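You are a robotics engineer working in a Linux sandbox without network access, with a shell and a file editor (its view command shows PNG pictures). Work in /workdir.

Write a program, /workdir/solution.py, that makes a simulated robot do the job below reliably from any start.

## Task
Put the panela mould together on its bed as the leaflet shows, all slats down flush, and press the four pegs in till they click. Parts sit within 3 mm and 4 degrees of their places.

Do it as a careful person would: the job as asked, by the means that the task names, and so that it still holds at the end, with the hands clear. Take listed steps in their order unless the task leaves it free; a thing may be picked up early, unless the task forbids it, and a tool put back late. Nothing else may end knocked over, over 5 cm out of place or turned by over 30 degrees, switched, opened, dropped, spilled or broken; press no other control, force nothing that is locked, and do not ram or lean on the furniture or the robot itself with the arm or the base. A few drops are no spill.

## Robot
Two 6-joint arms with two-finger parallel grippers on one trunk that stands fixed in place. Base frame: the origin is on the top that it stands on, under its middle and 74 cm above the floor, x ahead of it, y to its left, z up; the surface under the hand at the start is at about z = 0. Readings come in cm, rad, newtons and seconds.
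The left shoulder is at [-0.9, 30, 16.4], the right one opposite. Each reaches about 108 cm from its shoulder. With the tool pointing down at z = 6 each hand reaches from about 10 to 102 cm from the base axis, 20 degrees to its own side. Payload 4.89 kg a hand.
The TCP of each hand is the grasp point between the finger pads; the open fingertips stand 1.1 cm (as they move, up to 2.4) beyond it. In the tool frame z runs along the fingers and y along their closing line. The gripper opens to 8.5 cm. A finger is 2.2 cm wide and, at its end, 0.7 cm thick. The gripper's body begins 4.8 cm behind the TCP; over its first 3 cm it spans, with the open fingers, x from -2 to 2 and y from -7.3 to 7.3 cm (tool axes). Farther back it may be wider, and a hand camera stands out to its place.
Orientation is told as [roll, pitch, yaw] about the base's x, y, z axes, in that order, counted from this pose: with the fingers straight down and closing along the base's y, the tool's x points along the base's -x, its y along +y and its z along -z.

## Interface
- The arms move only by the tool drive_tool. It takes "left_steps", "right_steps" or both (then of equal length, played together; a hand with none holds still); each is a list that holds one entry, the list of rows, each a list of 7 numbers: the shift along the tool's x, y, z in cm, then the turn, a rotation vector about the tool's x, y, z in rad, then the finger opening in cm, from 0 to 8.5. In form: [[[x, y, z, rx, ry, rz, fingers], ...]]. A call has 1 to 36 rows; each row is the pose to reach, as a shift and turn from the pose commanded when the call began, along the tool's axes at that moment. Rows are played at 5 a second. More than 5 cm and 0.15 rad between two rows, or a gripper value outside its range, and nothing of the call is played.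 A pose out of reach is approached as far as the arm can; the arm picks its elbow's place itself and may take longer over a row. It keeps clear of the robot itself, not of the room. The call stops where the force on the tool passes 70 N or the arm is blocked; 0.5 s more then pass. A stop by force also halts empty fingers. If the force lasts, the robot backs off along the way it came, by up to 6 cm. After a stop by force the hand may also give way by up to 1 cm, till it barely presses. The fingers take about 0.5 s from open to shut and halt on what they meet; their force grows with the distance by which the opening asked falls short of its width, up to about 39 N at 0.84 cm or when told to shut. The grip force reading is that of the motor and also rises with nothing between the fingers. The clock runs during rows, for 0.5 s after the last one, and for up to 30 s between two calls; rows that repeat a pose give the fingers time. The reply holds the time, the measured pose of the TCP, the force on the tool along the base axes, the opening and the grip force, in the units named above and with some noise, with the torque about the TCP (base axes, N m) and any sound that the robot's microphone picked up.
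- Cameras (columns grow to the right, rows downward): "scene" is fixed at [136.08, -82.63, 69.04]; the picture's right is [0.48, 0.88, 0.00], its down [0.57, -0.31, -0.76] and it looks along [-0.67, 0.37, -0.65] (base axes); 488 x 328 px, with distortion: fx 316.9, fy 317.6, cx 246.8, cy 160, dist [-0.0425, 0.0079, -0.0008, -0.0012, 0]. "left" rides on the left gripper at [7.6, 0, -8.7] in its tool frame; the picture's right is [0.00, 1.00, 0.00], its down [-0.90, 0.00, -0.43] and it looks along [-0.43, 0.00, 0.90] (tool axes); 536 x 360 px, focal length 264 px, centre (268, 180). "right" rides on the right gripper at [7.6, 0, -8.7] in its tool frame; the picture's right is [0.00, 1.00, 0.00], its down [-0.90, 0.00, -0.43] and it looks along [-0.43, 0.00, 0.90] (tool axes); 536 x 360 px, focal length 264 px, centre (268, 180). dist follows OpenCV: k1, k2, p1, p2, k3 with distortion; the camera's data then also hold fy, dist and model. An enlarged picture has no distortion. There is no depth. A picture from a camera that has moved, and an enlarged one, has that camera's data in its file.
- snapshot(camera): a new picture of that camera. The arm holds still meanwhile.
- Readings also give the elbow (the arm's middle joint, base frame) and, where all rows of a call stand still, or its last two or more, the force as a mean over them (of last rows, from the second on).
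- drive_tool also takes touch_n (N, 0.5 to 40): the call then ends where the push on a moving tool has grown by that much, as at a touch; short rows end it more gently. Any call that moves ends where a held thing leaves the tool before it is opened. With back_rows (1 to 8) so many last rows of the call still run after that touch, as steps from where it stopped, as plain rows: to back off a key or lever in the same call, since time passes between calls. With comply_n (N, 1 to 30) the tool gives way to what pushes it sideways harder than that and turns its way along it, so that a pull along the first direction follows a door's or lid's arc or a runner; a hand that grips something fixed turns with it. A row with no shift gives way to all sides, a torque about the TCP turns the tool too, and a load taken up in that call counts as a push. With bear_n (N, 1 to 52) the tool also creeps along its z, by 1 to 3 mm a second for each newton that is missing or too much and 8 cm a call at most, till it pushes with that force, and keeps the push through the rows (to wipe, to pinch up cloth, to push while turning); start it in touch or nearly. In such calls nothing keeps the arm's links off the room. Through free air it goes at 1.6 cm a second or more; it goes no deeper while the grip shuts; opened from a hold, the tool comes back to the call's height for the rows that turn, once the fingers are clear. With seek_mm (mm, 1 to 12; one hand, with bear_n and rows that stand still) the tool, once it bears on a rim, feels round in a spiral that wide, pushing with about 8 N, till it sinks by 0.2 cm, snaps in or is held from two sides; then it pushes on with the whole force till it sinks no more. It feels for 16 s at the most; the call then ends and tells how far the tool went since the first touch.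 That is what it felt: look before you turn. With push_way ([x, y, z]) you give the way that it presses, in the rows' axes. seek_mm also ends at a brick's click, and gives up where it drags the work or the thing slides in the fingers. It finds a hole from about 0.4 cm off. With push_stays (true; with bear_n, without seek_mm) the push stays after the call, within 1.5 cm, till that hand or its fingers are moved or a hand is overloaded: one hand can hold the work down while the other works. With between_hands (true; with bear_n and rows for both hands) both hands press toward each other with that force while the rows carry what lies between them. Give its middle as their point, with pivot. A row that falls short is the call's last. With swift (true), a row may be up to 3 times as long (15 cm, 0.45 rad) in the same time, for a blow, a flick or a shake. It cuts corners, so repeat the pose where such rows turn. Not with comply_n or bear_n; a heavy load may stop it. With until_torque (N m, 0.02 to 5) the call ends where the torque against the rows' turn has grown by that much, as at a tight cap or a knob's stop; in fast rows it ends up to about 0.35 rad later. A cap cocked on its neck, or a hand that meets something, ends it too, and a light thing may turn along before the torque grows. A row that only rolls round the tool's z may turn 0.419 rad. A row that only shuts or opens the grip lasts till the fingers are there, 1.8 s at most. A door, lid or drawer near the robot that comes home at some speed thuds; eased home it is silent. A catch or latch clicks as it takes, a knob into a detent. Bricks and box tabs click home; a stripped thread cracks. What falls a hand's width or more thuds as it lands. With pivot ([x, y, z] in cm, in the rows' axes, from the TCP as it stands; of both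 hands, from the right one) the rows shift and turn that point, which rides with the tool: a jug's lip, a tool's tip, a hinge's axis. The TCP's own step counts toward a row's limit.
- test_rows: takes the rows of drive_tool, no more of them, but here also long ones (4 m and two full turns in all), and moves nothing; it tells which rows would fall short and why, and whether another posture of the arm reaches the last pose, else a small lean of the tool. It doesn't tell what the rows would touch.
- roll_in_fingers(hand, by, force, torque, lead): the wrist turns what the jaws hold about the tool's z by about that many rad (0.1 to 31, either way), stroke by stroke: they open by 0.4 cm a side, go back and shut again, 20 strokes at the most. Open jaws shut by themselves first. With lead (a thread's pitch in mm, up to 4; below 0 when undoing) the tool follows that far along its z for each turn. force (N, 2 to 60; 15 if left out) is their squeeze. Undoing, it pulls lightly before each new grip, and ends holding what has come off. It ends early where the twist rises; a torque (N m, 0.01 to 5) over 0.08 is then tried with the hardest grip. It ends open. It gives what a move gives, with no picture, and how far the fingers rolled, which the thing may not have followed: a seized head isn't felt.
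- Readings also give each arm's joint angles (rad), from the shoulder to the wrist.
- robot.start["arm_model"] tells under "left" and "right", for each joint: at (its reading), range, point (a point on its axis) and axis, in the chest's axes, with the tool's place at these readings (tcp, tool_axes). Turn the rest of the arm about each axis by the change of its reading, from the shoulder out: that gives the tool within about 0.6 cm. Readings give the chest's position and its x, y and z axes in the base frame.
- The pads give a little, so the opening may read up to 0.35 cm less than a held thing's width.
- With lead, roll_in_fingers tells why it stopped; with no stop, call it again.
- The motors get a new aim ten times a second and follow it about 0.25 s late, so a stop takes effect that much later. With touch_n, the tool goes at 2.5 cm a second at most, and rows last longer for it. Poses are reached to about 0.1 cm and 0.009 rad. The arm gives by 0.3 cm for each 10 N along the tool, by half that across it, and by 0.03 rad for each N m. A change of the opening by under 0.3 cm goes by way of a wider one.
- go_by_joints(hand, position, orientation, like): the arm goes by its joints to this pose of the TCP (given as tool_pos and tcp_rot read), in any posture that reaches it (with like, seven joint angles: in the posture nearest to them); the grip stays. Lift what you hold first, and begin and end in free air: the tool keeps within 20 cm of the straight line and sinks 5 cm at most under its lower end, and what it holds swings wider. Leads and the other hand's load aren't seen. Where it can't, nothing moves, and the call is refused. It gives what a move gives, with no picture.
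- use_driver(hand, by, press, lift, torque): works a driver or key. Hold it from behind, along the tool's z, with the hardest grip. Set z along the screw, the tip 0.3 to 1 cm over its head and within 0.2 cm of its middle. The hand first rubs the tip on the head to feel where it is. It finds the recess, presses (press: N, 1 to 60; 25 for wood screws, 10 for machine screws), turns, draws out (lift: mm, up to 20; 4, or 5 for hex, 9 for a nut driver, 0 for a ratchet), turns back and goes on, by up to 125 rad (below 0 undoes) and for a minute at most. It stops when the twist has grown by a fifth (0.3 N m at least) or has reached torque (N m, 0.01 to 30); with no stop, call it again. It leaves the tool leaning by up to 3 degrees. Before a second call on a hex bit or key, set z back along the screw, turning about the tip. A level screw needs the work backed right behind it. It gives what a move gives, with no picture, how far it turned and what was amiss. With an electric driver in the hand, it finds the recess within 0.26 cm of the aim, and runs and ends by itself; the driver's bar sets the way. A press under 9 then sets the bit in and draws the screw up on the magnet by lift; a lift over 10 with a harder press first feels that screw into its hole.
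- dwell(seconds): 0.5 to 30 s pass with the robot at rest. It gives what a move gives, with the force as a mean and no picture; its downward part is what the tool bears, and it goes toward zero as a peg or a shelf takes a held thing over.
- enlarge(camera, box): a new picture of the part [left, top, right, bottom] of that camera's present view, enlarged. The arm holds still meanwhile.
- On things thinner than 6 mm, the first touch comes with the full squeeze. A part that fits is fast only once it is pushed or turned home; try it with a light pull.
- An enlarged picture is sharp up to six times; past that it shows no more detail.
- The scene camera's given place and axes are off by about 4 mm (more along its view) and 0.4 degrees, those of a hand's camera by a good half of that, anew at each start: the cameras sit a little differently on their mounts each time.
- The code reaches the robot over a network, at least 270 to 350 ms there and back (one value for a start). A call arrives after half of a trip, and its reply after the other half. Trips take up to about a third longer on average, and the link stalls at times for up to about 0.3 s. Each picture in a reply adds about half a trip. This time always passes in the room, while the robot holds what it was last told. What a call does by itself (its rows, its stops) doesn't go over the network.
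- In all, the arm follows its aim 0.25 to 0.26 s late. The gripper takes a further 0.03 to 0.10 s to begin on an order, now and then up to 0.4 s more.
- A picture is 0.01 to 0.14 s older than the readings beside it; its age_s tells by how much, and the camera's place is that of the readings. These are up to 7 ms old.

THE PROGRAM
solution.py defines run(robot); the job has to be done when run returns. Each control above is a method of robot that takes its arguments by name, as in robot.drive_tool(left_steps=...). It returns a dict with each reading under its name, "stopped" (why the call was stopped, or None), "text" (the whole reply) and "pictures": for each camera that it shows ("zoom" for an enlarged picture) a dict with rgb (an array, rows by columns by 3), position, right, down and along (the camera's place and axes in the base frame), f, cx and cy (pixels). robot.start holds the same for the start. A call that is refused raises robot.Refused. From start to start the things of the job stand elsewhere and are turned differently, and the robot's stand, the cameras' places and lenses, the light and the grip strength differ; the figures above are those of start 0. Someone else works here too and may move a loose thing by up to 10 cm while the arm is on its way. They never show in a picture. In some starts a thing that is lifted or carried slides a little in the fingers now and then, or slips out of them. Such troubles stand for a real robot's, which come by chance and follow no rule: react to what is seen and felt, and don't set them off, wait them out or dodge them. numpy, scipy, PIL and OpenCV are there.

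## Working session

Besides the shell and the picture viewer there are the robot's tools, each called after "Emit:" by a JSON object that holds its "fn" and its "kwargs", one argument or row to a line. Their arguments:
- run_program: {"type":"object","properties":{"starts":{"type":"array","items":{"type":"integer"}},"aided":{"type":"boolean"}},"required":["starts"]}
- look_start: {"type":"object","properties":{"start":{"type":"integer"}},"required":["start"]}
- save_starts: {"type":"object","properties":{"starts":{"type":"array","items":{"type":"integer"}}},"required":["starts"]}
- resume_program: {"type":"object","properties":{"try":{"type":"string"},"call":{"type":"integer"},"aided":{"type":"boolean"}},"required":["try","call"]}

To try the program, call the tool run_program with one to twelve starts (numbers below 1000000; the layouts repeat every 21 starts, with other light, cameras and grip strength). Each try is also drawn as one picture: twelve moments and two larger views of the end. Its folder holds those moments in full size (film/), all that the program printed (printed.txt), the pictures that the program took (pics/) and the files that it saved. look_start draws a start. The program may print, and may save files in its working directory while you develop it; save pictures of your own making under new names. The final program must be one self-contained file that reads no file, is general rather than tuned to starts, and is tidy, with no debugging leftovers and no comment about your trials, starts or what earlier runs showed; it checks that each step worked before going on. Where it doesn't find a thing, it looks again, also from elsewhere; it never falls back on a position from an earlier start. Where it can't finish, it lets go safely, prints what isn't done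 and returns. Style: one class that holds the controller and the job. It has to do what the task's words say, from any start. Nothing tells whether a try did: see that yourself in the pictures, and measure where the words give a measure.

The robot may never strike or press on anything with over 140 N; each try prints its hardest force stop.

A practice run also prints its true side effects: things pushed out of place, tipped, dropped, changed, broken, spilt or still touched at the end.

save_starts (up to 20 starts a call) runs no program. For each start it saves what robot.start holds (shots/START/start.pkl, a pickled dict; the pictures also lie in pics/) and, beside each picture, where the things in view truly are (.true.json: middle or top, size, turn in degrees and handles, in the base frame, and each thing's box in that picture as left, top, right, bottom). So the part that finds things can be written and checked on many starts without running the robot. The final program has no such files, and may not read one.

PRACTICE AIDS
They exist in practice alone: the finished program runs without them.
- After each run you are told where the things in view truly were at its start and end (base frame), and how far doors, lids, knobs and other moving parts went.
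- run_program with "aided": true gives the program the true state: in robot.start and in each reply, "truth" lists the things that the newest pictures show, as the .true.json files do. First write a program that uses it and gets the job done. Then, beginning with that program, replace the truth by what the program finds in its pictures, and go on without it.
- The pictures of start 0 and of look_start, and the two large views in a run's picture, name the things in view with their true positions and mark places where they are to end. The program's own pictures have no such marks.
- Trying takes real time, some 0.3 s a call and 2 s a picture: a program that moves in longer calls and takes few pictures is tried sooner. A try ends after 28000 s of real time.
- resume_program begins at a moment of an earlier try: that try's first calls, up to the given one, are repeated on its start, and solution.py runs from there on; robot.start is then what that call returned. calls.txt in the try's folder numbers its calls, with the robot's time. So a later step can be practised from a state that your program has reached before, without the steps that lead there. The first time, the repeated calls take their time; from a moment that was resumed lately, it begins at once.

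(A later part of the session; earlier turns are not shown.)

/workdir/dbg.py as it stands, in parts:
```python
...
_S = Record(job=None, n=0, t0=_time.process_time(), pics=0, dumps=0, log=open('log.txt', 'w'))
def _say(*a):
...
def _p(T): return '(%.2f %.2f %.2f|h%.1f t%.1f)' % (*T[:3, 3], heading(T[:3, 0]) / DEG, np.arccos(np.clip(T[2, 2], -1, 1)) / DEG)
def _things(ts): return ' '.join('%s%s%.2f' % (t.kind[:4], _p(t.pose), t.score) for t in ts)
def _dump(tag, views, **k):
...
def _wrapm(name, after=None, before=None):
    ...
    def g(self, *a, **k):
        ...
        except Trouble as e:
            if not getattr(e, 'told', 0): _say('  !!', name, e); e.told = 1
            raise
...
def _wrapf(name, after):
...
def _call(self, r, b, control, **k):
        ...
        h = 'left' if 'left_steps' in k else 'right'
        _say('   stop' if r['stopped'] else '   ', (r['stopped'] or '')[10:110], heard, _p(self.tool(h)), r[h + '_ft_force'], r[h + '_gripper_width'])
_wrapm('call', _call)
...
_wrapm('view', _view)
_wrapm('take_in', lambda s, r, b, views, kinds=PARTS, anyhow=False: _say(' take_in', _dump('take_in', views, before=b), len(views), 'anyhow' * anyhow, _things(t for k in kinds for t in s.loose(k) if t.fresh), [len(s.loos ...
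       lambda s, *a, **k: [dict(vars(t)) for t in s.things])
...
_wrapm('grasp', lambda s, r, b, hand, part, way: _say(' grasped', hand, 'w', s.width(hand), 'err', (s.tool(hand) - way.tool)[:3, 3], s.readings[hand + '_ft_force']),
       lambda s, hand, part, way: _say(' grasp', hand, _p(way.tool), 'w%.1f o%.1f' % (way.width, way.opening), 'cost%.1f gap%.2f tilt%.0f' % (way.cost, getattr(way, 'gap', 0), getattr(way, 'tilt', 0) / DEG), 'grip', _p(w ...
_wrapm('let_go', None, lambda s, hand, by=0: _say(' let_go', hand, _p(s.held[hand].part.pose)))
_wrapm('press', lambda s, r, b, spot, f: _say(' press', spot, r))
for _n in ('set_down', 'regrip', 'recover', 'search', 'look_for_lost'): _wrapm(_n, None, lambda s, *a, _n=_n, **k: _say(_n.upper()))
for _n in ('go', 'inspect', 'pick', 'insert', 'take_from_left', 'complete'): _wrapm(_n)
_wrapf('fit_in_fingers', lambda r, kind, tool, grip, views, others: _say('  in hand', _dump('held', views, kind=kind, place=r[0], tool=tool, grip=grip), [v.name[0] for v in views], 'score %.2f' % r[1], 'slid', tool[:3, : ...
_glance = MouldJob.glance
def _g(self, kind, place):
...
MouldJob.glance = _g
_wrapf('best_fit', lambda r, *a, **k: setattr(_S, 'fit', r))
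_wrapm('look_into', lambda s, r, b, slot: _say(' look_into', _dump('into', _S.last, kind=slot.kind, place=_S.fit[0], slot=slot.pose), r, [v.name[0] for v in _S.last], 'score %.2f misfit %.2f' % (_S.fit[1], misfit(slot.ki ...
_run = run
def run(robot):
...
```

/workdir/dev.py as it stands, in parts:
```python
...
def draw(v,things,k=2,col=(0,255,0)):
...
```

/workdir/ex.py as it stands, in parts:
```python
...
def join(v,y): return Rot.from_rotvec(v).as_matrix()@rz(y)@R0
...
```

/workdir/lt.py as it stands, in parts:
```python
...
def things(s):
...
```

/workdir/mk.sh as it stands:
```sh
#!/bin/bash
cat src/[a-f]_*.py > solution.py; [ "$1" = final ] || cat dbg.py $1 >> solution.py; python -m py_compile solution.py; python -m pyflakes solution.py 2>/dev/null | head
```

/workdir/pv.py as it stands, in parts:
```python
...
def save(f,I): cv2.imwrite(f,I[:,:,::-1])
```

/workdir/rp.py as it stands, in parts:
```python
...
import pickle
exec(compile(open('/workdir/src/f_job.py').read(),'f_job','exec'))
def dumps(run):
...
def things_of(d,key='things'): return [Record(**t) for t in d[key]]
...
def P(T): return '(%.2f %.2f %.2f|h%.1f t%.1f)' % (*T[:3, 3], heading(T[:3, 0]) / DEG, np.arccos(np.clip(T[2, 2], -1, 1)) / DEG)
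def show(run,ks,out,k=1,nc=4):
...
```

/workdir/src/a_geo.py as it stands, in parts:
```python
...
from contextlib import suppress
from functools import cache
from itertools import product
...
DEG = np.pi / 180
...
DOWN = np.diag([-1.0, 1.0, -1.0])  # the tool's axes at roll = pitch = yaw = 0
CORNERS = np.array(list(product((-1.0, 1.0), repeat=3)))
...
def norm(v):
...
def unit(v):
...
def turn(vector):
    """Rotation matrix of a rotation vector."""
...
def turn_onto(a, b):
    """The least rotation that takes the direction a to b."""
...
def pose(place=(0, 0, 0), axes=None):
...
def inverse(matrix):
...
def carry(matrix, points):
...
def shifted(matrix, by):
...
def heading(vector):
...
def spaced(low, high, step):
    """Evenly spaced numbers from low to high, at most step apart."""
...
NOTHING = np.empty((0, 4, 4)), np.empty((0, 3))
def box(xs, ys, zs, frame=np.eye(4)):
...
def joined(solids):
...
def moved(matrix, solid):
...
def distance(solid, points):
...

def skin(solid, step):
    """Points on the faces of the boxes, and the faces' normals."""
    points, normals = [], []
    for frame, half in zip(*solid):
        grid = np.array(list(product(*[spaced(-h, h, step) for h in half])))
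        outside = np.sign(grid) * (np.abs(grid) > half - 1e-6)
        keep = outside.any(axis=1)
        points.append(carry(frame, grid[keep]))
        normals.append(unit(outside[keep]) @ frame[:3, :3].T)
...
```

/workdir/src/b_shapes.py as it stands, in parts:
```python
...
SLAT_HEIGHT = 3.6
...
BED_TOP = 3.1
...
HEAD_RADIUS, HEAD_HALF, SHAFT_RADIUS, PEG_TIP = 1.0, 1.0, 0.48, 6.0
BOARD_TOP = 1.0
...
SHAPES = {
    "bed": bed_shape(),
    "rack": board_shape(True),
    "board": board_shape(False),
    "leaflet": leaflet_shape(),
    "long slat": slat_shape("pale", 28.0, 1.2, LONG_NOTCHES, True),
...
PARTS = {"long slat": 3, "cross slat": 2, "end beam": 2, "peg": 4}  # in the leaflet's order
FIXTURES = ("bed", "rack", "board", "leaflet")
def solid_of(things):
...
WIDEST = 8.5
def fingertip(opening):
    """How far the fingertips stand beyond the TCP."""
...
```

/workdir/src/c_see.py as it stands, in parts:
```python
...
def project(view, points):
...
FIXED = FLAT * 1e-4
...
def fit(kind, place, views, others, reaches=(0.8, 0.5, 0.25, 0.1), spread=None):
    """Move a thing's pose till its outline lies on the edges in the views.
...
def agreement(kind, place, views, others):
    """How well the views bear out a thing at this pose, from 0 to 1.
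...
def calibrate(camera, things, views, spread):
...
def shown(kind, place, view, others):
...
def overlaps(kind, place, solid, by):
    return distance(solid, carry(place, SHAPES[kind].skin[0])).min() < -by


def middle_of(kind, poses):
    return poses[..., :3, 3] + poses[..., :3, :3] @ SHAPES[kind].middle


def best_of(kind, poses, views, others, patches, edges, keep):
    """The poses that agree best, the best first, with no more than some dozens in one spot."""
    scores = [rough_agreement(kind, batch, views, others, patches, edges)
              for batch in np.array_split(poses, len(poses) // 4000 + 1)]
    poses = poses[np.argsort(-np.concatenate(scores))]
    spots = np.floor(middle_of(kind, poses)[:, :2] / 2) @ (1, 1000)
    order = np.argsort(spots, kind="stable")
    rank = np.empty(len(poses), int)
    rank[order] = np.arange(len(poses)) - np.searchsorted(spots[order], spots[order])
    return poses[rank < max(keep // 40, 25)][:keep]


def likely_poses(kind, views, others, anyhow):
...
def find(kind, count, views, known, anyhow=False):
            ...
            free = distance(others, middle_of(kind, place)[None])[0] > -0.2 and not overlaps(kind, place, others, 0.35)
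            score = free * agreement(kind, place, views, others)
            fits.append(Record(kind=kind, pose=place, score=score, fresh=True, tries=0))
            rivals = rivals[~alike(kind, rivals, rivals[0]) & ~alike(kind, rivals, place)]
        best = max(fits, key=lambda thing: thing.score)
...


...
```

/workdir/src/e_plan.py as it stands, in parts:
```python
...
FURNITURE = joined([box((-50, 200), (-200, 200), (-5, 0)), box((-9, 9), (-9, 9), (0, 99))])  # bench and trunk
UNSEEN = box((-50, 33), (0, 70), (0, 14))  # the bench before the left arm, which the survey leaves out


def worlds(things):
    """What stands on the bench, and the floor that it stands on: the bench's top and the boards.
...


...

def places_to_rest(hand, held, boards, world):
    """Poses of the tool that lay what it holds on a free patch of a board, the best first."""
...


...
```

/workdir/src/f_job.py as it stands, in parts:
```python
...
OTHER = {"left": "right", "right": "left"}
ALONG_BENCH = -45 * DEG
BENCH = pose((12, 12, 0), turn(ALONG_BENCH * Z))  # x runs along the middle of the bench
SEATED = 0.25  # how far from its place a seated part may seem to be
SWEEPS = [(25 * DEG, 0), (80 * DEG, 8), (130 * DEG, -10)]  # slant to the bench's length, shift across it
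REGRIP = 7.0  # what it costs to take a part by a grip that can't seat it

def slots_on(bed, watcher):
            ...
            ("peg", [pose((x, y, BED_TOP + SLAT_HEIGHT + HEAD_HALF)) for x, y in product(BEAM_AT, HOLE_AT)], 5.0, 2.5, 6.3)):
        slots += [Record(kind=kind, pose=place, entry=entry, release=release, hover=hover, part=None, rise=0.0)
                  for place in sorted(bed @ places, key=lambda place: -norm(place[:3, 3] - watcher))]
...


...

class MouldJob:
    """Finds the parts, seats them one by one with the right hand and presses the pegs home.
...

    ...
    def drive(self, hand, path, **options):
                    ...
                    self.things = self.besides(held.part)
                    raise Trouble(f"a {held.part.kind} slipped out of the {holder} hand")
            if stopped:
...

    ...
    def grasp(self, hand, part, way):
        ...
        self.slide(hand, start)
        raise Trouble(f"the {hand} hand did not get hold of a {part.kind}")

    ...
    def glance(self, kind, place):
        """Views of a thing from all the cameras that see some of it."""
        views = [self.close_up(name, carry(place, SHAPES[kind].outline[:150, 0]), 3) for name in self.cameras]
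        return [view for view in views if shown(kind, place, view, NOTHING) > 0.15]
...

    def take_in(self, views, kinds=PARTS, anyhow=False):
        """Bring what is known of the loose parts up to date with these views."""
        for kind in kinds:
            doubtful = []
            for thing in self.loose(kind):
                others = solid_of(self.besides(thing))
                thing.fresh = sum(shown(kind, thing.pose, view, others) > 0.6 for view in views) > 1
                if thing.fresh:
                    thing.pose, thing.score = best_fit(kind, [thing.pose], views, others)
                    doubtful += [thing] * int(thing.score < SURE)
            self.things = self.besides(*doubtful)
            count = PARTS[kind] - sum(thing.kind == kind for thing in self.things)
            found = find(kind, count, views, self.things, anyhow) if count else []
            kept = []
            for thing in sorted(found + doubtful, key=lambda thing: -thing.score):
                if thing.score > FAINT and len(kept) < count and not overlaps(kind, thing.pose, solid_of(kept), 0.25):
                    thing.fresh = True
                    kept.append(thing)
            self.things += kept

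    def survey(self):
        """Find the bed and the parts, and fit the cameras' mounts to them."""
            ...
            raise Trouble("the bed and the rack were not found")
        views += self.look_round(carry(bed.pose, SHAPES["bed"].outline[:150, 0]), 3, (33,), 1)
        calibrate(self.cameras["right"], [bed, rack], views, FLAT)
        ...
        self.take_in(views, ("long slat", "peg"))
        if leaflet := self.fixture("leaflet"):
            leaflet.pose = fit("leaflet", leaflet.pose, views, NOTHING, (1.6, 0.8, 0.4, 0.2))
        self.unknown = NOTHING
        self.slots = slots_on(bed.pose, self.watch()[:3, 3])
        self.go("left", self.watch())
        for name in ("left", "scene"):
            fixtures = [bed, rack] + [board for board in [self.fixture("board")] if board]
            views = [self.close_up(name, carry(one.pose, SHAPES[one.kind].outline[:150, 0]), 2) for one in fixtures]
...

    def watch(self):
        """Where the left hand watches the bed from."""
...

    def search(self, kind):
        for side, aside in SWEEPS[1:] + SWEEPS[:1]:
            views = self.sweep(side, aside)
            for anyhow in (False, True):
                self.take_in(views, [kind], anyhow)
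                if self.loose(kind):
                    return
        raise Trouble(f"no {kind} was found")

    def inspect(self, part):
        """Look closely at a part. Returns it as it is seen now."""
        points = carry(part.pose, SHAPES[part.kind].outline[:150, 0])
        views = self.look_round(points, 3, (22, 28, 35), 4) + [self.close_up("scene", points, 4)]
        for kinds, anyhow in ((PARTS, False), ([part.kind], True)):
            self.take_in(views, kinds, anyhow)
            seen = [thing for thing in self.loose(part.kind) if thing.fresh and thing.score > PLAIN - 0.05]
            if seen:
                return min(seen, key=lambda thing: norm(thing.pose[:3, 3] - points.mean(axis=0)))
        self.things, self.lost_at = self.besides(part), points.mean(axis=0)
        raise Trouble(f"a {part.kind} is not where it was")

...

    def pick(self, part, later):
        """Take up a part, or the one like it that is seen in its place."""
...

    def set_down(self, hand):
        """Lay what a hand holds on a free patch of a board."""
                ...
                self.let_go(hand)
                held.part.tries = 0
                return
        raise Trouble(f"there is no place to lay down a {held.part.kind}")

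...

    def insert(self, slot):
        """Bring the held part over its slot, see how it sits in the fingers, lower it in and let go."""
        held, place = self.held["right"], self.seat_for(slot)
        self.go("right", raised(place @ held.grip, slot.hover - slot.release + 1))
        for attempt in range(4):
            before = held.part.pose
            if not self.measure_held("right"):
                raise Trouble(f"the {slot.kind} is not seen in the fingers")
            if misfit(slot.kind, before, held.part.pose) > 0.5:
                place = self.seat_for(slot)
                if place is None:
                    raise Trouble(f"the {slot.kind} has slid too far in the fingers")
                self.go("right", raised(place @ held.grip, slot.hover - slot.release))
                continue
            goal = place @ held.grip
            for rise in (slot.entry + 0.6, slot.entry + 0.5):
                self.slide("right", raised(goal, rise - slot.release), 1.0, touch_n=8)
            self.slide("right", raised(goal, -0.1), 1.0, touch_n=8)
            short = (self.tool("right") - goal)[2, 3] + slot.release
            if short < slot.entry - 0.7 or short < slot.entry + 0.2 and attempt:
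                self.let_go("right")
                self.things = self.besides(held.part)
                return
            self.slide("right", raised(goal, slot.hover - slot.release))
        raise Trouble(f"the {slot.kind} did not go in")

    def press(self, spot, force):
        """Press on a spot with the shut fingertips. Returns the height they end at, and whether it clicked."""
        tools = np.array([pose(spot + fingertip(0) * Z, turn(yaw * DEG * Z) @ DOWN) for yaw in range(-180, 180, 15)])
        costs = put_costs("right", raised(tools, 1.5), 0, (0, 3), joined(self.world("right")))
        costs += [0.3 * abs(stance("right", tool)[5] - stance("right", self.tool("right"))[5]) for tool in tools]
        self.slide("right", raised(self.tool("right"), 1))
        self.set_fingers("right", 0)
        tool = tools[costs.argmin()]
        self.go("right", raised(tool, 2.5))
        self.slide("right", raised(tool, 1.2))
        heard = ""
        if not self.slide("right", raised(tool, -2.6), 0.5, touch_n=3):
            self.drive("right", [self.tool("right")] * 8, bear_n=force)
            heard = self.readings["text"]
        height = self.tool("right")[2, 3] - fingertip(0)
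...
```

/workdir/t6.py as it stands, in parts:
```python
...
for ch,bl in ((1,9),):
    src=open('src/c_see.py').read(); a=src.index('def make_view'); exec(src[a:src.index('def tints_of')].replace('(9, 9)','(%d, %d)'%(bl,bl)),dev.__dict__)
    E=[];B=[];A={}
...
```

```bash
cd /workdir && python - <<'E'
p='src/c_see.py'; s=open(p).read()
s=s.replace('''def middle_of(kind, poses):
    return poses[..., :3, 3] + poses[..., :3, :3] @ SHAPES[kind].middle
''','''def middle_of(kind, poses):
    return poses[..., :3, 3] + poses[..., :3, :3] @ SHAPES[kind].middle


def level_axis(kind, place):
    """A part's long axis as it is seen from above."""
    return place[:3, 2 if kind == "peg" else 0] * (1, 1, 0)


def supported(kind, place, solid):
    """Whether a part has something to rest on at both sides of its middle."""
    points = carry(place, SHAPES[kind].skin)
    points = points[(distance(solid, points) < 0.45) | (points[:, 2] < BOARD_TOP + 0.45)]
    along = (points - middle_of(kind, place)) @ level_axis(kind, place)
    return along.min(initial=9) < 0.8 and along.max(initial=-9) > -0.8
''')
s=s.replace("carry(place, SHAPES[kind].skin[0])","carry(place, SHAPES[kind].skin)")
s=s.replace('''            score = free * agreement(kind, place, views, others)
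            fits.append(Record(kind=kind, pose=place, score=score, fresh=True, tries=0))
''','''            score = free * agreement(kind, place, views, others) * (1 if supported(kind, place, others) else 0.65)
            fits.append(Record(kind=kind, pose=place, score=score))
''')
open(p,'w').write(s)

p='src/a_geo.py'; s=open(p).read()
old=s[s.index("def skin(solid, step):"):]
new='''def skin(solid, step):
    """Points on the faces of the boxes."""
    points = []
    for frame, half in zip(*solid):
        grid = np.array(list(product(*[spaced(-h, h, step) for h in half])))
        points.append(carry(frame, grid[(np.abs(grid) > half - 1e-6).any(axis=1)]))
    return np.concatenate(points)
'''
s=s.replace(old,new)
open(p,'w').write(s)

p='src/e_plan.py'; s=open(p).read()
s=s.replace('''def places_to_rest(''','''def top_of(part, share):
    """A spot on top of a part: on a peg's head, or that share of the way from a slat's middle to its end."""
    if part.kind == "peg":
        return part.pose[:3, 3] + HEAD_HALF * Z
    half = SHAPES[part.kind].half
    return carry(part.pose, share * half * X) + half[1:] @ np.abs(part.pose[2, 1:3]) * Z


def best_touch(spot, shift, leans, world):
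    """The cost and the pose of the right hand that puts its shut fingertips on a spot and can shift them from there."""
    outward = np.cross(unit((spot - SHOULDER) * (1, 1, 0)), Z)
    tools = np.array([pose(spot, turn(lean * DEG * outward) @ turn(yaw * DEG * Z) @ DOWN) @ pose(-fingertip(0) * Z)
                      for lean, yaw in product(leans, range(0, 360, 15))])
    costs = awkwardness("right", tools)
    for by in (0 * Z, 3 * Z, shift / 2, shift):
        costs += tightness(clearance("right", shifted(tools, by), hand_solid(0), world))
    return costs.min(), tools[costs.argmin()]


def best_drag(part, later, world, floor):
    """How to draw a part by a fingertip to where it can be gripped: the tool's pose and its shift; or None."""
    solid, around, middle = SHAPES[part.kind].solid, joined([world, floor]), part.pose[:3, 3]
    lies_flat = part.kind != "peg" and abs(part.pose[2, 1]) > 0.7
    drags = []
    for length, angle in product((3, 6), np.arange(0, 360, 30) * DEG):
        way = turn((heading(level_axis(part.kind, part.pose)) + angle) * Z) @ X
        places = np.array([shifted(part.pose, along * way + 0.15 * Z) for along in spaced(0, length, 1)])
        room = gaps(solid, places, around, 1.0)
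        touches = [best_touch(top_of(part, share), length * way, (0, 20, 35), around) for share in (0, -0.5, 0.5)]
        cost, tool = min(touches, key=lambda touch: touch[0] + 0.1 * norm(touch[1][:3, 3] - middle))
        cost += 0.1 * length + 4 * (not lies_flat) * abs(np.sin(angle))
        cost += 2 * max(off_bench(middle + length * way) - off_bench(middle), 0)
        if room.min() > min(room[0], 0.1) - 0.1 and np.isfinite(cost):
            drags.append(Record(cost=cost, tool=tool, shift=length * way))
    drags = sorted(drags, key=lambda drag: drag.cost)[:10]
    for drag in drags:
        way = best_pick(Record(kind=part.kind, pose=shifted(part.pose, drag.shift)), later, world, floor, [])
        drag.cost += way.cost if way else 30
    return min(drags, key=lambda drag: drag.cost, default=None)


def places_to_rest(''')
s=s.replace('''def worlds(things):''','''def off_bench(point):
    """How far a point is outside the part of the bench that is well clear of its edges."""
    return distance(box((10, 115), (-30, 13), (-9, 99), BENCH), point[None])[0]


def worlds(things):''')
s=s.replace('''UNSEEN = box(''','''ALONG_BENCH = -45 * DEG
BENCH = pose((12, 12, 0), turn(ALONG_BENCH * Z))  # x runs along the middle of the bench
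UNSEEN = box(''')
open(p,'w').write(s)

p='src/f_job.py'; s=open(p).read()
s=s.replace('''ALONG_BENCH = -45 * DEG
BENCH = pose((12, 12, 0), turn(ALONG_BENCH * Z))  # x runs along the middle of the bench
''','')
s=s.replace('''hover=hover, part=None, rise=0.0)''','''hover=hover, part=None, done=False)''')
s=s.replace('''class MouldJob:''','''def samples_of(kind, place):
    return carry(place, SHAPES[kind].outline[:150, 0])


class MouldJob:''')
import re
s=re.sub(r'carry\((\w+)\.pose, SHAPES\[\1\.kind\]\.outline\[:150, 0\]\)',r'samples_of(\1.kind, \1.pose)',s)
s=s.replace('carry(bed.pose, SHAPES["bed"].outline[:150, 0])','samples_of("bed", bed.pose)')
s=s.replace('self.close_up(name, carry(place, SHAPES[kind].outline[:150, 0]), 3)','self.close_up(name, samples_of(kind, place), 3)')

s=s.replace('''    def take_in(self, views, kinds=PARTS, anyhow=False):
        """Bring what is known of the loose parts up to date with these views."""
''','''    def follow(self, thing, views):
        """Note where the bed, a board or the leaflet has got to, if the views show that it has moved."""
        kind, others = thing.kind, solid_of(self.besides(thing))
        if sum(shown(kind, thing.pose, view, others) > 0.25 for view in views) < 2:
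            return
        place, score = best_fit(kind, [thing.pose], views, others)
        if score < FAINT:
            for found in find(kind, 1, views, [one for one in self.besides(thing) if one.kind in FIXTURES]):
                if found.score > PLAIN and norm((found.pose - place)[:3, 3]) < 15:
                    half_turn = np.pi * (kind == "bed" and found.pose[:3, 0] @ place[:3, 0] < 0)
                    place, score = found.pose @ pose(axes=turn(half_turn * Z)), found.score
        if score > max(agreement(kind, thing.pose, views, others) + 0.1, FAINT):
            riders = self.slots + [slot.part for slot in self.slots if slot.part] if kind == "bed" else []
            for rider in riders:
                rider.pose = place @ inverse(thing.pose) @ rider.pose
            thing.pose = place

    def take_in(self, views, kinds=PARTS, anyhow=False):
        """Bring what is known up to date with these views. Returns the loose parts that they show."""
        if self.slots:
            for thing in filter(None, map(self.fixture, FIXTURES)):
                self.follow(thing, views)
        seen = []
''')
old=s[s.index("        for kind in kinds:\n            doubtful = []"):s.index("    def survey(self):")]
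new='''        for kind in kinds:
            doubtful = []
            for thing in self.loose(kind):
                others = solid_of(self.besides(thing))
                if sum(shown(kind, thing.pose, view, others) > 0.6 for view in views) > 1:
                    thing.pose, thing.score = best_fit(kind, [thing.pose], views, others)
                    (doubtful if thing.score < SURE else seen).append(thing)
            self.things = self.besides(*doubtful)
            count = PARTS[kind] - sum(thing.kind == kind for thing in self.things)
            found = find(kind, count, views, self.things, anyhow) if count > 0 else []
            kept = []
            for thing in sorted(found + doubtful, key=lambda thing: -thing.score):
                if thing.score > FAINT and len(kept) < count and not overlaps(kind, thing.pose, solid_of(kept), 0.25):
                    kept.append(thing)
            self.things += kept
            seen += kept
        return seen

'''
s=s.replace(old,new)
s=s.replace('''        if leaflet := self.fixture("leaflet"):
            leaflet.pose = fit("leaflet", leaflet.pose, views, NOTHING, (1.6, 0.8, 0.4, 0.2))
''','')
old=s[s.index('        for name in ("left", "scene"):\n            fixtures'):s.index("    def watch(self):")]
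new='''        fixtures = list(filter(None, map(self.fixture, ("bed", "rack", "board"))))
        for name in ("left", "scene"):
            some = [self.close_up(name, samples_of(one.kind, one.pose), 2) for one in fixtures]
            for view in some:
                view.blocked = joined([view.blocked, solid_of(self.besides(*fixtures))])
            calibrate(self.cameras[name], fixtures, some, FIXED)
        if leaflet := self.fixture("leaflet"):
            views += self.glance("leaflet", leaflet.pose)
            for axis in (X, Y, X):
                starts = [leaflet.pose @ pose(by * axis) for by in (0, -1, 1, -2, 2)]
                leaflet.pose, leaflet.score = best_fit("leaflet", starts, views, solid_of(self.besides(leaflet)))

'''
s=s.replace(old,new)
s=s.replace('''            self.take_in(views, kinds, anyhow)
            seen = [thing for thing in self.loose(part.kind) if thing.fresh and thing.score > PLAIN - 0.05]
''','''            seen = [thing for thing in self.take_in(views, kinds, anyhow)
                    if thing.kind == part.kind and thing.score > (FAINT + PLAIN) / 2]
''')

old=s[s.index("    def pick(self, part, later):"):s.index("    def set_down(self, hand):")]
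new='''    def failures(self, part):
        """How often the fingers have missed a part where it is now."""
        return sum(distance(solid_of([part]), tool[None, :3, 3])[0] < 3 for tool in self.spurned)

    def pick(self, part, later):
        """Take up a part, or the one like it that is seen in its place."""
        part = self.inspect(part)
        way = self.way_to_pick(part, later)
        if (not way or self.failures(part) > 1) and self.drag(part, later):
            part = self.inspect(part)
            way = self.way_to_pick(part, later)
        if not way:
            self.spurned.append(part.pose)
            raise Trouble(f"the fingers can't get at the {part.kind}")
        self.opening["right"] = way.opening
        self.go("right", drawn_back(way.tool, HOVER))
        views = [self.close_up("right", samples_of(part.kind, part.pose), 3)]
        if agreement(part.kind, part.pose, views, solid_of(self.besides(part))) < FAINT and not self.failures(part):
            self.spurned.append(part.pose)
            raise Trouble(f"the {part.kind} seems to have moved")
        self.grasp("right", part, way)
        self.spurned = []
        self.slide("right", drawn_back(self.tool("right"), HOVER))

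    def touch(self, tool):
        """Bring the shut fingertips down on what is at this pose of the tool. Tells whether they met it."""
        self.slide("right", raised(self.tool("right"), 1))
        self.set_fingers("right", 0)
        self.go("right", raised(tool, 3))
        return not (self.slide("right", raised(tool, 1), touch_n=3)
                    and self.slide("right", raised(tool, -0.7), 0.4, touch_n=2.5))

    def drag(self, part, later):
        """Draw a part out into the open with a fingertip on top of it. Tells whether that was done."""
        drag = best_drag(part, later, *self.world("right", part))
        if not drag:
            return False
        if met := self.touch(drag.tool):
            self.slide("right", shifted(self.tool("right"), drag.shift), 0.5, bear_n=4)
            part.pose, self.spurned = shifted(part.pose, 0.8 * drag.shift), []
        self.slide("right", raised(self.tool("right"), HOVER))
        return met

'''
s=s.replace(old,new)
s=s.replace("                held.part.tries = 0\n","")

old=s[s.index("    def insert(self, slot):"):]
new='''    def insert(self, slot):
        """Bring the held part over its slot, see how it sits in the fingers, lower it in and let go."""
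        held, bed = self.held["right"], self.fixture("bed")
        for attempt in range(5):
            place = self.seat_for(slot)
            if place is None:
                raise Trouble(f"the {slot.kind} can't be seated as it is held")
            self.go("right", raised(place @ held.grip, slot.hover - slot.release + 1))
            expected, slot_was = held.part.pose, slot.pose
            self.follow(bed, self.glance("bed", bed.pose))
            if not self.measure_held("right"):
                raise Trouble(f"the {slot.kind} is not seen in the fingers")
            if misfit(slot.kind, expected, held.part.pose) > 0.5 or slot.pose is not slot_was:
                continue
            goal = place @ held.grip
            for rise in (slot.entry + 0.6, slot.entry + 0.5):
                self.slide("right", raised(goal, rise - slot.release), 1.0, touch_n=8)
            self.slide("right", raised(goal, -0.1), 1.0, touch_n=8)
            rise = (self.tool("right") - goal)[2, 3] + slot.release
            if rise < slot.entry - 0.7 or rise < slot.entry + 0.2 and attempt > 1:
                self.let_go("right")
                self.things = self.besides(held.part)
                return
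            self.slide("right", raised(goal, slot.hover - slot.release))
        raise Trouble(f"the {slot.kind} did not go in")

    def look_into(self, slot, views):
        """See whether a part stands in the slot, and whether it is down on its seat."""
        kind, half = slot.kind, SHAPES[slot.kind].half
        self.things, slot.part = self.besides(slot.part), None
        starts = [raised(slot.pose, rise) for rise in ((0, 1, 2, 3) if kind == "peg" else (0, 1, 1.8, 3.6))]
        if kind != "peg":
            starts += [raised(slot.pose, rise) @ pose(axes=turn(way * rise / half[0] * Y))
                       for rise, way in product((0.7, 1.8), (1, -1))]
        place, score = best_fit(kind, starts, views, solid_of(self.things))
        off = (inverse(slot.pose) @ place)[:3]
        if score > FAINT and norm(off[:2, 3]) < 0.4 and off[2, 3] < slot.entry - 0.5 and off[2, 2] > 0.98:
            slot.part = Record(kind=kind, pose=raised(slot.pose, off[2, 3]) if kind == "peg" else place, score=score)
            self.things.append(slot.part)
        down = slot.part is not None and misfit(kind, slot.pose, slot.part.pose) < SEATED
        slot.done = down and (slot.done or kind != "peg")
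        if down:
            slot.part.pose = slot.pose
        return down

    def press_home(self, slot):
        """Press a peg in till it clicks, or a slat down where it stands highest."""
        for force in (25, 45):
            spot = max((top_of(slot.part, share) for share in (0, -0.5, 0.5)), key=lambda top: top[2])
            seat = slot.pose[2, 3] + (HEAD_HALF if slot.kind == "peg" else SLAT_HEIGHT / 2)
            cost, tool = best_touch(spot, (seat - spot[2]) * Z, [0], joined(self.world("right", slot.part)))
            if not np.isfinite(cost):
                raise Trouble(f"the fingers can't get at the {slot.kind} to press it")
            self.touch(tool)
            self.drive("right", [self.tool("right")] * 8, bear_n=force)
            clicked = "snap" in self.readings["text"] or "click" in self.readings["text"]
            felt_down = abs(self.tool("right")[2, 3] - fingertip(0) - seat) < SEATED
            self.slide("right", raised(tool, HOVER))
            if slot.kind == "peg" and felt_down and (clicked or force > 25):
                slot.part.pose, slot.done = slot.pose, True
            else:
                self.look_into(slot, self.glance(slot.kind, raised(slot.pose, 1)))
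            if slot.done or not slot.part:
                break
        if not slot.done:
            slot.part, self.lost_at = None, slot.pose[:3, 3]
            raise Trouble(f"the {slot.kind} did not go home")

    def fill(self, slot):
        """One try at getting a part into a slot. One that has fallen onto the bed is taken first."""
        if not self.loose(slot.kind):
            self.search(slot.kind)
        later = seat_costs(slot.kind, slot, joined(self.world("right", *self.loose(slot.kind))))
        costs, bed = [], solid_of([self.fixture("bed")])
        for part in self.loose(slot.kind):
            way = self.way_to_pick(part, np.minimum(later, REGRIP))
            on_bed = part.pose[2, 3] > BED_TOP and overlaps(part.kind, raised(part.pose, -3), bed, 0.5)
            costs.append((way.cost if way else 20) + 3 * self.failures(part) - 20 * on_bed)
        self.pick(self.loose(slot.kind)[np.argmin(costs)], np.minimum(later, REGRIP))
        if self.seat_for(slot) is None:
            if slot.kind == "peg":
                return self.set_down("right")
            self.regrip(later)
        self.insert(slot)
        self.look_into(slot, self.glance(slot.kind, raised(slot.pose, 1)))
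        if not slot.part:
            self.lost_at = slot.pose[:3, 3]
            raise Trouble(f"the {slot.kind} is not seen in its place")

    def check_mould(self, slots):
        """Look at the mould from all sides, and see how these slots are filled."""
        bed = self.fixture("bed")
        points = bed.pose[:3, 3] + (CORNERS * (14, 10, 3) + (0, 0, 6)) @ bed.pose[:3, :3].T
        views = self.look_round(points, 3, (30,), 1) + [self.close_up(name, points, 1) for name in ("left", "scene")]
        self.follow(bed, views)
        for slot in slots:
            strays = [part for part in self.loose(slot.kind) if norm((part.pose - slot.pose)[:2, 3]) < 0.5]
            self.things = self.besides(*strays)
            self.look_into(slot, views)

    def recover(self, slot):
        """After trouble: empty the hands, and see where things have got to."""
        if self.held["left"] and not self.held["right"]:
            with suppress(Trouble):
                self.take_from_left(np.zeros(len(grips_of(self.in_hand("left").kind).costs)))
        for hand in HANDS:
            if self.held[hand]:
                self.set_down(hand)
        if norm((self.tool("left") - self.watch())[:3, 3]) > 1:
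            self.opening["left"] = WIDEST
            self.go("left", self.watch())
        if self.lost_at is not None and norm((self.lost_at - self.fixture("bed").pose[:3, 3])[:2]) < 20:
            self.check_mould([one for one in self.slots if one.part or one is slot])
        if self.lost_at is not None and not slot.part:
            self.look_for_lost()
        self.lost_at = None

    def assemble(self):
        """Work through the slots in their order till a look at the finished mould finds them all done."""
        troubled = None
        for _ in range(TRIES):
            slot = next((slot for slot in self.slots if not slot.done), None)
            try:
                if troubled:
                    self.recover(troubled)
                    troubled = None
                elif not slot:
                    self.check_mould(self.slots)
                    if all(slot.done for slot in self.slots):
                        return
                elif slot.part:
                    self.press_home(slot)
                else:
                    self.fill(slot)
            except Trouble as trouble:
                print(f"Trying again: {trouble}.")
                troubled = troubled or slot
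        raise Trouble("too many tries have failed")

    def withdraw(self):
        """Put down what is still held, and lift the hands clear."""
        for hand in HANDS:
            with suppress(Trouble):
                if self.held[hand]:
                    self.set_down(hand)
            with suppress(Trouble):
                if self.held[hand]:
                    self.slide(hand, raised(self.tool(hand), -self.tool(hand)[2, 3]), 1.0, touch_n=4)
                    self.let_go(hand)
                self.slide(hand, raised(self.tool(hand), max(25 - self.tool(hand)[2, 3], 0)))

    def run(self):
        try:
            self.survey()
            self.assemble()
            print("The mould is together, with all slats flush and the four pegs pressed home.")
        except Trouble as trouble:
            left = [slot.kind for slot in self.slots if not slot.done] if self.slots else list(PARTS)
            print(f"Stopping: {trouble}. Not in place: {', '.join(left)}.")
        finally:
            self.withdraw()


def run(robot):
    MouldJob(robot).run()
'''
s=s.replace(old,new)
s=s.replace('''REGRIP = 7.0  #''','''TRIES = 70  # steps of the assembly, failed ones included, after which the robot gives up
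REGRIP = 7.0  #''')
s=s.replace('a {held.part.kind} slipped','the {held.part.kind} slipped').replace('get hold of a {part.kind}','get hold of the {part.kind}').replace('f"a {part.kind} is not','f"the {part.kind} is not').replace('lay down a {held','lay down the {held')
open(p,'w').write(s)

p='dbg.py'; s=open(p).read()
s=s.replace("_things(t for k in kinds for t in s.loose(k) if t.fresh)","_things(r)")
s=s.replace("_wrapm('press', lambda s, r, b, spot, f: _say(' press', spot, r))","""_wrapm('press_home', None, lambda s, slot: _say(' PRESS', _p(slot.part.pose)))
_wrapm('follow', lambda s, r, b, t, views: t.pose is not b and _say('  !! MOVED', _dump('follow', views), t.kind, _p(b), _p(t.pose)), lambda s, t, views: t.pose)
_wrapf('best_drag', lambda r, part, *a: _say('  DRAG', _p(part.pose), r and (r.cost, _p(r.tool), r.shift)))
_wrapm('set_fingers', lambda s, r, b, hand, o: o == 0 and s.width(hand) < .4 and _S.grasping and _say('  shut on nothing'))
_S.grasping = 0""")
s=s.replace("'search', 'look_for_lost')","'search', 'look_for_lost', 'check_mould')").replace("'take_from_left', 'complete')","'take_from_left')")
s=s.replace("lambda s, r, b, slot: _say(' look_into', _dump('into', _S.last, kind=slot.kind, place=_S.fit[0], slot=slot.pose), r, [v.name[0] for v in _S.last]","lambda s, r, b, slot, views: _say(' look_into', _dump('into', views, kind=slot.kind, place=_S.fit[0], slot=slot.pose), slot.kind[:4], r, ''.join(v.name[0] for v in views)")
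old=s[s.index("_glance = MouldJob.glance"):s.index("_wrapf('best_fit'")]
s=s.replace(old,"")
s=s.replace("'cost%.1f gap%.2f tilt%.0f' % (way.cost, getattr(way, 'gap', 0), getattr(way, 'tilt', 0) / DEG)","'cost%.1f' % way.cost")
s=s.replace("_wrapm('set_fingers', lambda s, r, b, hand, o: o == 0 and s.width(hand) < .4 and _S.grasping and _say('  shut on nothing'))\n_S.grasping = 0","_wrapm('set_fingers', lambda s, r, b, hand, o: o == 0 and setattr(_S, 'shut', s.width(hand)))")
s=s.replace("if not getattr(e, 'told', 0): _say('  !!', name, e); e.told = 1","if not getattr(e, 'told', 0) and not (name == 'go' and _S.sweep): _say('  !!', name, e, getattr(_S, 'shut', '') if name == 'grasp' else '')\n            e.told = 1")
s=s.replace("_run = run","_S.sweep = 0\n_wrapm('sweep', lambda *a: setattr(_S, 'sweep', 0), lambda *a: setattr(_S, 'sweep', 1))\n_run = run")
s=s.replace("(r['stopped'] or '')[10:110]","(r['stopped'] or '')[:70]")
open(p,'w').write(s)
E
./mk.sh; cat > q3.py <<'E'
from q2 import *
def dg(run,k,kind,i=0):
    D=dumps(run);T=things_of(D[k]); part=[t for t in T if t.kind==kind and getattr(t,'fresh',0)][i]
    world,floor=worlds([t for t in T if t is not part]); bed=[t for t in T if t.kind=='bed'][0]
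    slot=[s for s in slots_on(bed.pose,np.array([30,30,0])) if s.kind==kind][-1]
    later=seat_costs(kind,slot,joined(worlds([t for t in T if t.kind!=kind]))); t0=time.time()
    w=best_drag(part,np.minimum(later,7),world,floor); print(run,P(part.pose),w and (w.cost,P(w.tool),w.shift),'%.1fs'%(time.time()-t0))
dg('014_start3',44,'peg'); dg('014_start2',10,'long slat'); dg('014_start4',17,'cross slat'); dg('014_start4',22,'cross slat')
E
python q3.py
```

```text
014_start3 (85.56 -55.38 2.02|h-156.1 t83.4) (np.float64(8.51681276785686), '(85.56 -55.38 5.39|h135.0 t180.0)', array([-0.999, -2.829,  0.   ])) 6.5s
014_start2 (91.83 -70.32 2.71|h30.1 t0.6) None 1.4s
014_start4 (28.49 -5.46 0.62|h-133.8 t90.3) (np.float64(8.714060693334659), '(28.49 -5.46 3.60|h180.0 t180.0)', array([0.718, 2.913, 0.   ])) 7.8s
014_start4 (29.49 -6.25 0.61|h-133.4 t89.5) (np.float64(9.128864692554796), '(29.49 -6.25 3.59|h-135.0 t180.0)', array([-2.181,  2.06 ,  0.   ])) 11.6s
```

```bash
cd /workdir && python - <<'E'
p='src/f_job.py'; s=open(p).read()
s=s.replace('''            slot.part, self.lost_at = None, slot.pose[:3, 3]
            raise Trouble(f"the {slot.kind} did not go home")''','''            slot.part, self.lost_at = None, None if slot.part else slot.pose[:3, 3]
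            raise Trouble(f"the {slot.kind} did not go home")''')
old=s[s.index("    def search(self, kind):"):s.index("    def inspect(self, part):")]
new='''    def search(self, kind):
        """Look all over the bench for a part, and then closely round the bed and the boards."""
        rounds = [partial(self.sweep, *sweep) for sweep in SWEEPS[::-1]]
        for thing, end in product(filter(None, map(self.fixture, FIXTURES[:3])), (1, -1)):
            points = carry(thing.pose, CORNERS * (10, 16, 1) + (10 * end, 0, 3))
            rounds.append(partial(self.look_round, points, 4, (28,), 2))
        for look in rounds:
            views = look()
            for anyhow in (False, True):
                self.take_in(views, [kind], anyhow)
                if self.loose(kind):
                    return True
        return False

'''
s=s.replace(old,new)
s=s.replace('''        if not self.loose(slot.kind):
            self.search(slot.kind)
        later''','''        later''')
old=s[s.index("    def assemble(self):"):s.index("    def withdraw(self):")]
new='''    def assemble(self):
        """Work through the slots in their order till a look at the finished mould finds them all done."""
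        troubled = None
        for _ in range(STEPS):
            slot = next((slot for slot in self.slots if not slot.done), None)
            try:
                if troubled:
                    self.recover(troubled)
                    troubled = None
                elif not slot:
                    self.check_mould(self.slots)
                    if all(slot.done for slot in self.slots):
                        return
                elif slot.part:
                    self.press_home(slot)
                elif self.loose(slot.kind):
                    self.fill(slot)
                elif not self.search(slot.kind):
                    print(f"No {slot.kind} is to be seen on the bench.")
                    break
            except Trouble as trouble:
                print(f"Trying again: {trouble}.")
                troubled = troubled or slot
        raise Trouble("the mould could not be finished")

'''
s=s.replace(old,new).replace("TRIES = 70","STEPS = 70")
open(p,'w').write(s)
p='src/a_geo.py'; s=open(p).read()
s=s.replace("from functools import cache","from functools import cache, partial")
open(p,'w').write(s)
E
./mk.sh; python - <<'E'
from rp import *
run='014_start2';D=dumps(run)
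for k in (2,3,6,10,12):
    T=things_of(D[k]); V=views(run,D[k],D); known=[t for t in T if t.kind!='peg' or t.score>.58]
    print(k,[(P(t.pose),round(t.score,2)) for t in find('peg',4-sum(t.kind=='peg' for t in known),V,known)])
E
```

```text
2 []
3 [('(86.59 -55.69 2.03|h119.1 t83.5)', np.float64(0.53))]
6 [('(82.91 -46.27 5.11|h-0.0 t30.2)', np.float64(0.42))]
10 [('(86.42 -55.68 2.23|h103.0 t82.9)', np.float64(0.49))]
12 []
```

```bash
cd /workdir && python - <<'E'
from rp import *
run='014_start2';D=dumps(run)
T=things_of(D[2]); V=views(run,D[2],D); known=[t for t in T if t.kind!='peg' or t.score>.58]; O=solid_of(known)
print([(P(t.pose),round(t.score,2)) for t in T if t.kind=='peg'])
u=np.array([1,1,0])/2**.5; ax=unit(u+Z*.115)
p=pose(np.array([81.1,-49,1.7])+2.5*ax,turn_onto(Z,ax)); p=fit('peg',p,V,O); print(P(p),agreement('peg',p,V,O),[(round(shown('peg',p,v,O),2),round(agreement('peg',p,[v],O),2)) for v in V])
L=likely_poses('peg',V,O,False); d=norm(middle_of('peg',L)-middle_of('peg',p)); print(len(L),np.flatnonzero(d<2.5)[:10],[P(x) for x in L[d<2.5][:6]])
print(rough_agreement('peg',np.array([p,L[0]]),V,O,40,80))
pk=Record(kind='peg',pose=p,col=(255,0,0))
I=[]
for v in V:
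    c=project(v,middle_of('peg',p)[None])[0]
    if (c>0).all() and (c<v.size).all(): J=draw(v,known+[pk],3); x,y=(c*3).astype(int); I.append(J[max(y-150,0):y+150,max(x-200,0):x+200])
save('v/a.png',grid(I,4))
E
```

```text
[('(76.17 -64.68 2.07|h129.4 t83.3)', np.float64(0.69)), ('(77.35 -28.42 5.94|h1.0 t0.1)', np.float64(0.67)), ('(86.56 -55.70 2.06|h74.9 t83.8)', np.float64(0.67)), ('(82.72 -47.17 2.01|h42.1 t83.6)', np.float64(0.62))]
(82.73 -47.18 2.00|h-39.3 t83.7) 0.4557967407020097 [(np.float64(0.0), np.float64(0.35)), (np.float64(0.0), np.float64(0.35)), (np.float64(0.0), np.float64(0.35)), (np.float64(0.0), np.float64(0.35)), (np.float64(0.44), np.float64(0.4)), (np.float64(0.53), np.float64(0.33)), (np.float64(0.43), np.float64(0.57)), (np.float64(0.43), np.float64(0.47)), (np.float64(0.19), np.float64(0.29)), (np.float64(0.03), np.float64(0.39)), (np.float64(0.43), np.float64(0.53)), (np.float64(0.18), np.float64(0.38))]
1000 [ 0  1  3 13 14 15 16 17 21 23] ['(82.05 -47.38 3.50|h51.4 t60.0)', '(82.52 -47.86 4.00|h41.1 t60.0)', '(82.05 -47.38 3.50|h48.6 t70.0)', '(82.05 -47.38 3.50|h58.1 t50.0)', '(82.05 -47.38 3.50|h61.7 t60.0)', '(78.84 -50.26 3.50|h-138.5 t80.0)']
[0.    0.182]
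```

View /workdir/v/a.png

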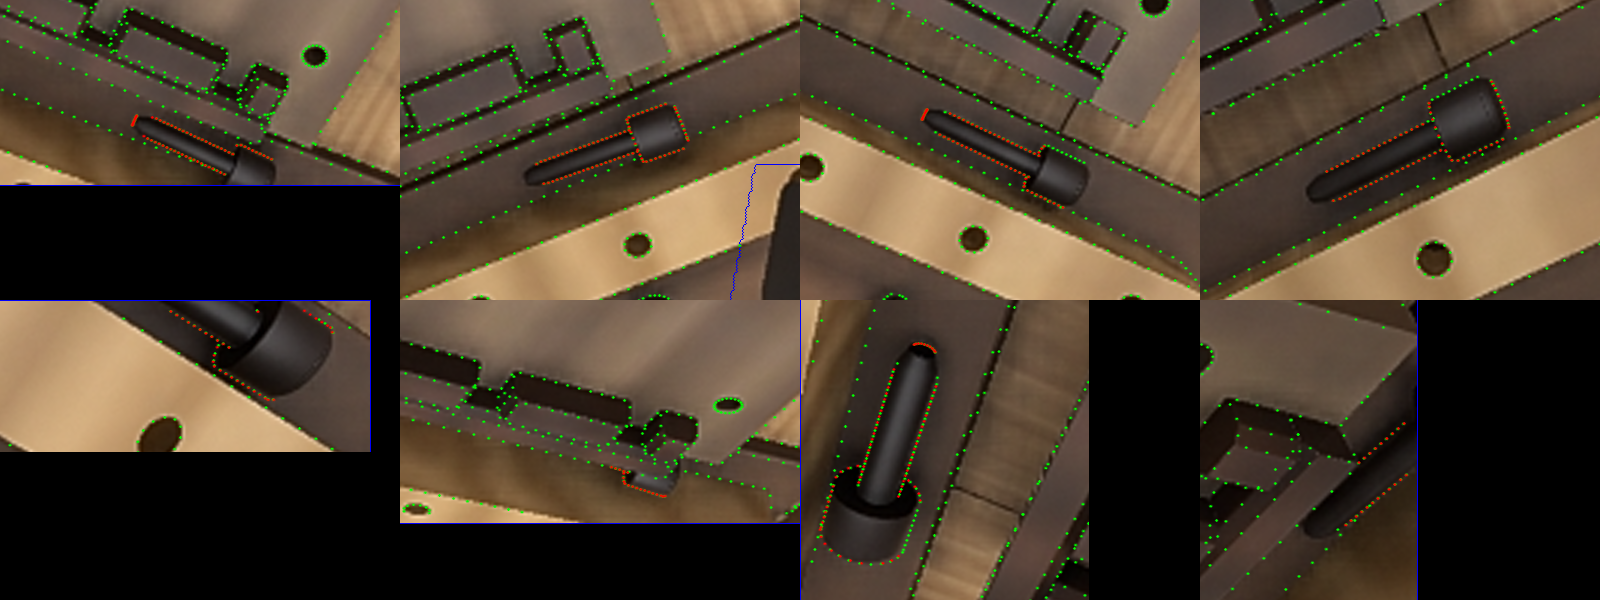

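```bash
cd /workdir && python - <<'E'
from rp import *
run='014_start2';D=dumps(run)
T=things_of(D[3],'before'); V=views(run,D[3],D)
for t in T:
    if t.kind=='peg':
        O=solid_of(o for o in T if o is not t); p,s=best_fit('peg',[t.pose],V,O)
        print(P(t.pose),round(t.score,2),'->',P(p),round(s,2),round(agreement('peg',t.pose,V,O),2),['%.2f %.2f'%(shown('peg',t.pose,v,O),agreement('peg',t.pose,[v],O)) for v in V])
save('v/a.png',grid([draw(v,T,1) for v in V],2))
E
```

```text
(76.17 -64.68 2.07|h129.4 t83.3) 0.69 -> (76.29 -64.13 2.35|h79.9 t83.8) 0.37 0.35 ['0.83 0.60', '0.00 0.35', '0.07 0.49', '0.83 0.08']
(77.35 -28.42 5.94|h1.0 t0.1) 0.67 -> (77.35 -28.42 5.94|h1.0 t0.1) 0.35 0.35 ['0.00 0.35', '0.00 0.35', '0.00 0.35', '0.00 0.35']
(86.56 -55.70 2.06|h74.9 t83.8) 0.67 -> (86.58 -55.70 2.03|h54.9 t83.4) 0.54 0.46 ['0.87 0.46', '0.64 0.64', '0.99 0.65', '0.98 0.06']
(82.72 -47.17 2.01|h42.1 t83.6) 0.62 -> (82.72 -47.14 2.06|h42.7 t83.7) 0.35 0.32 ['0.99 0.48', '0.07 0.56', '0.26 0.52', '0.61 0.02']
```

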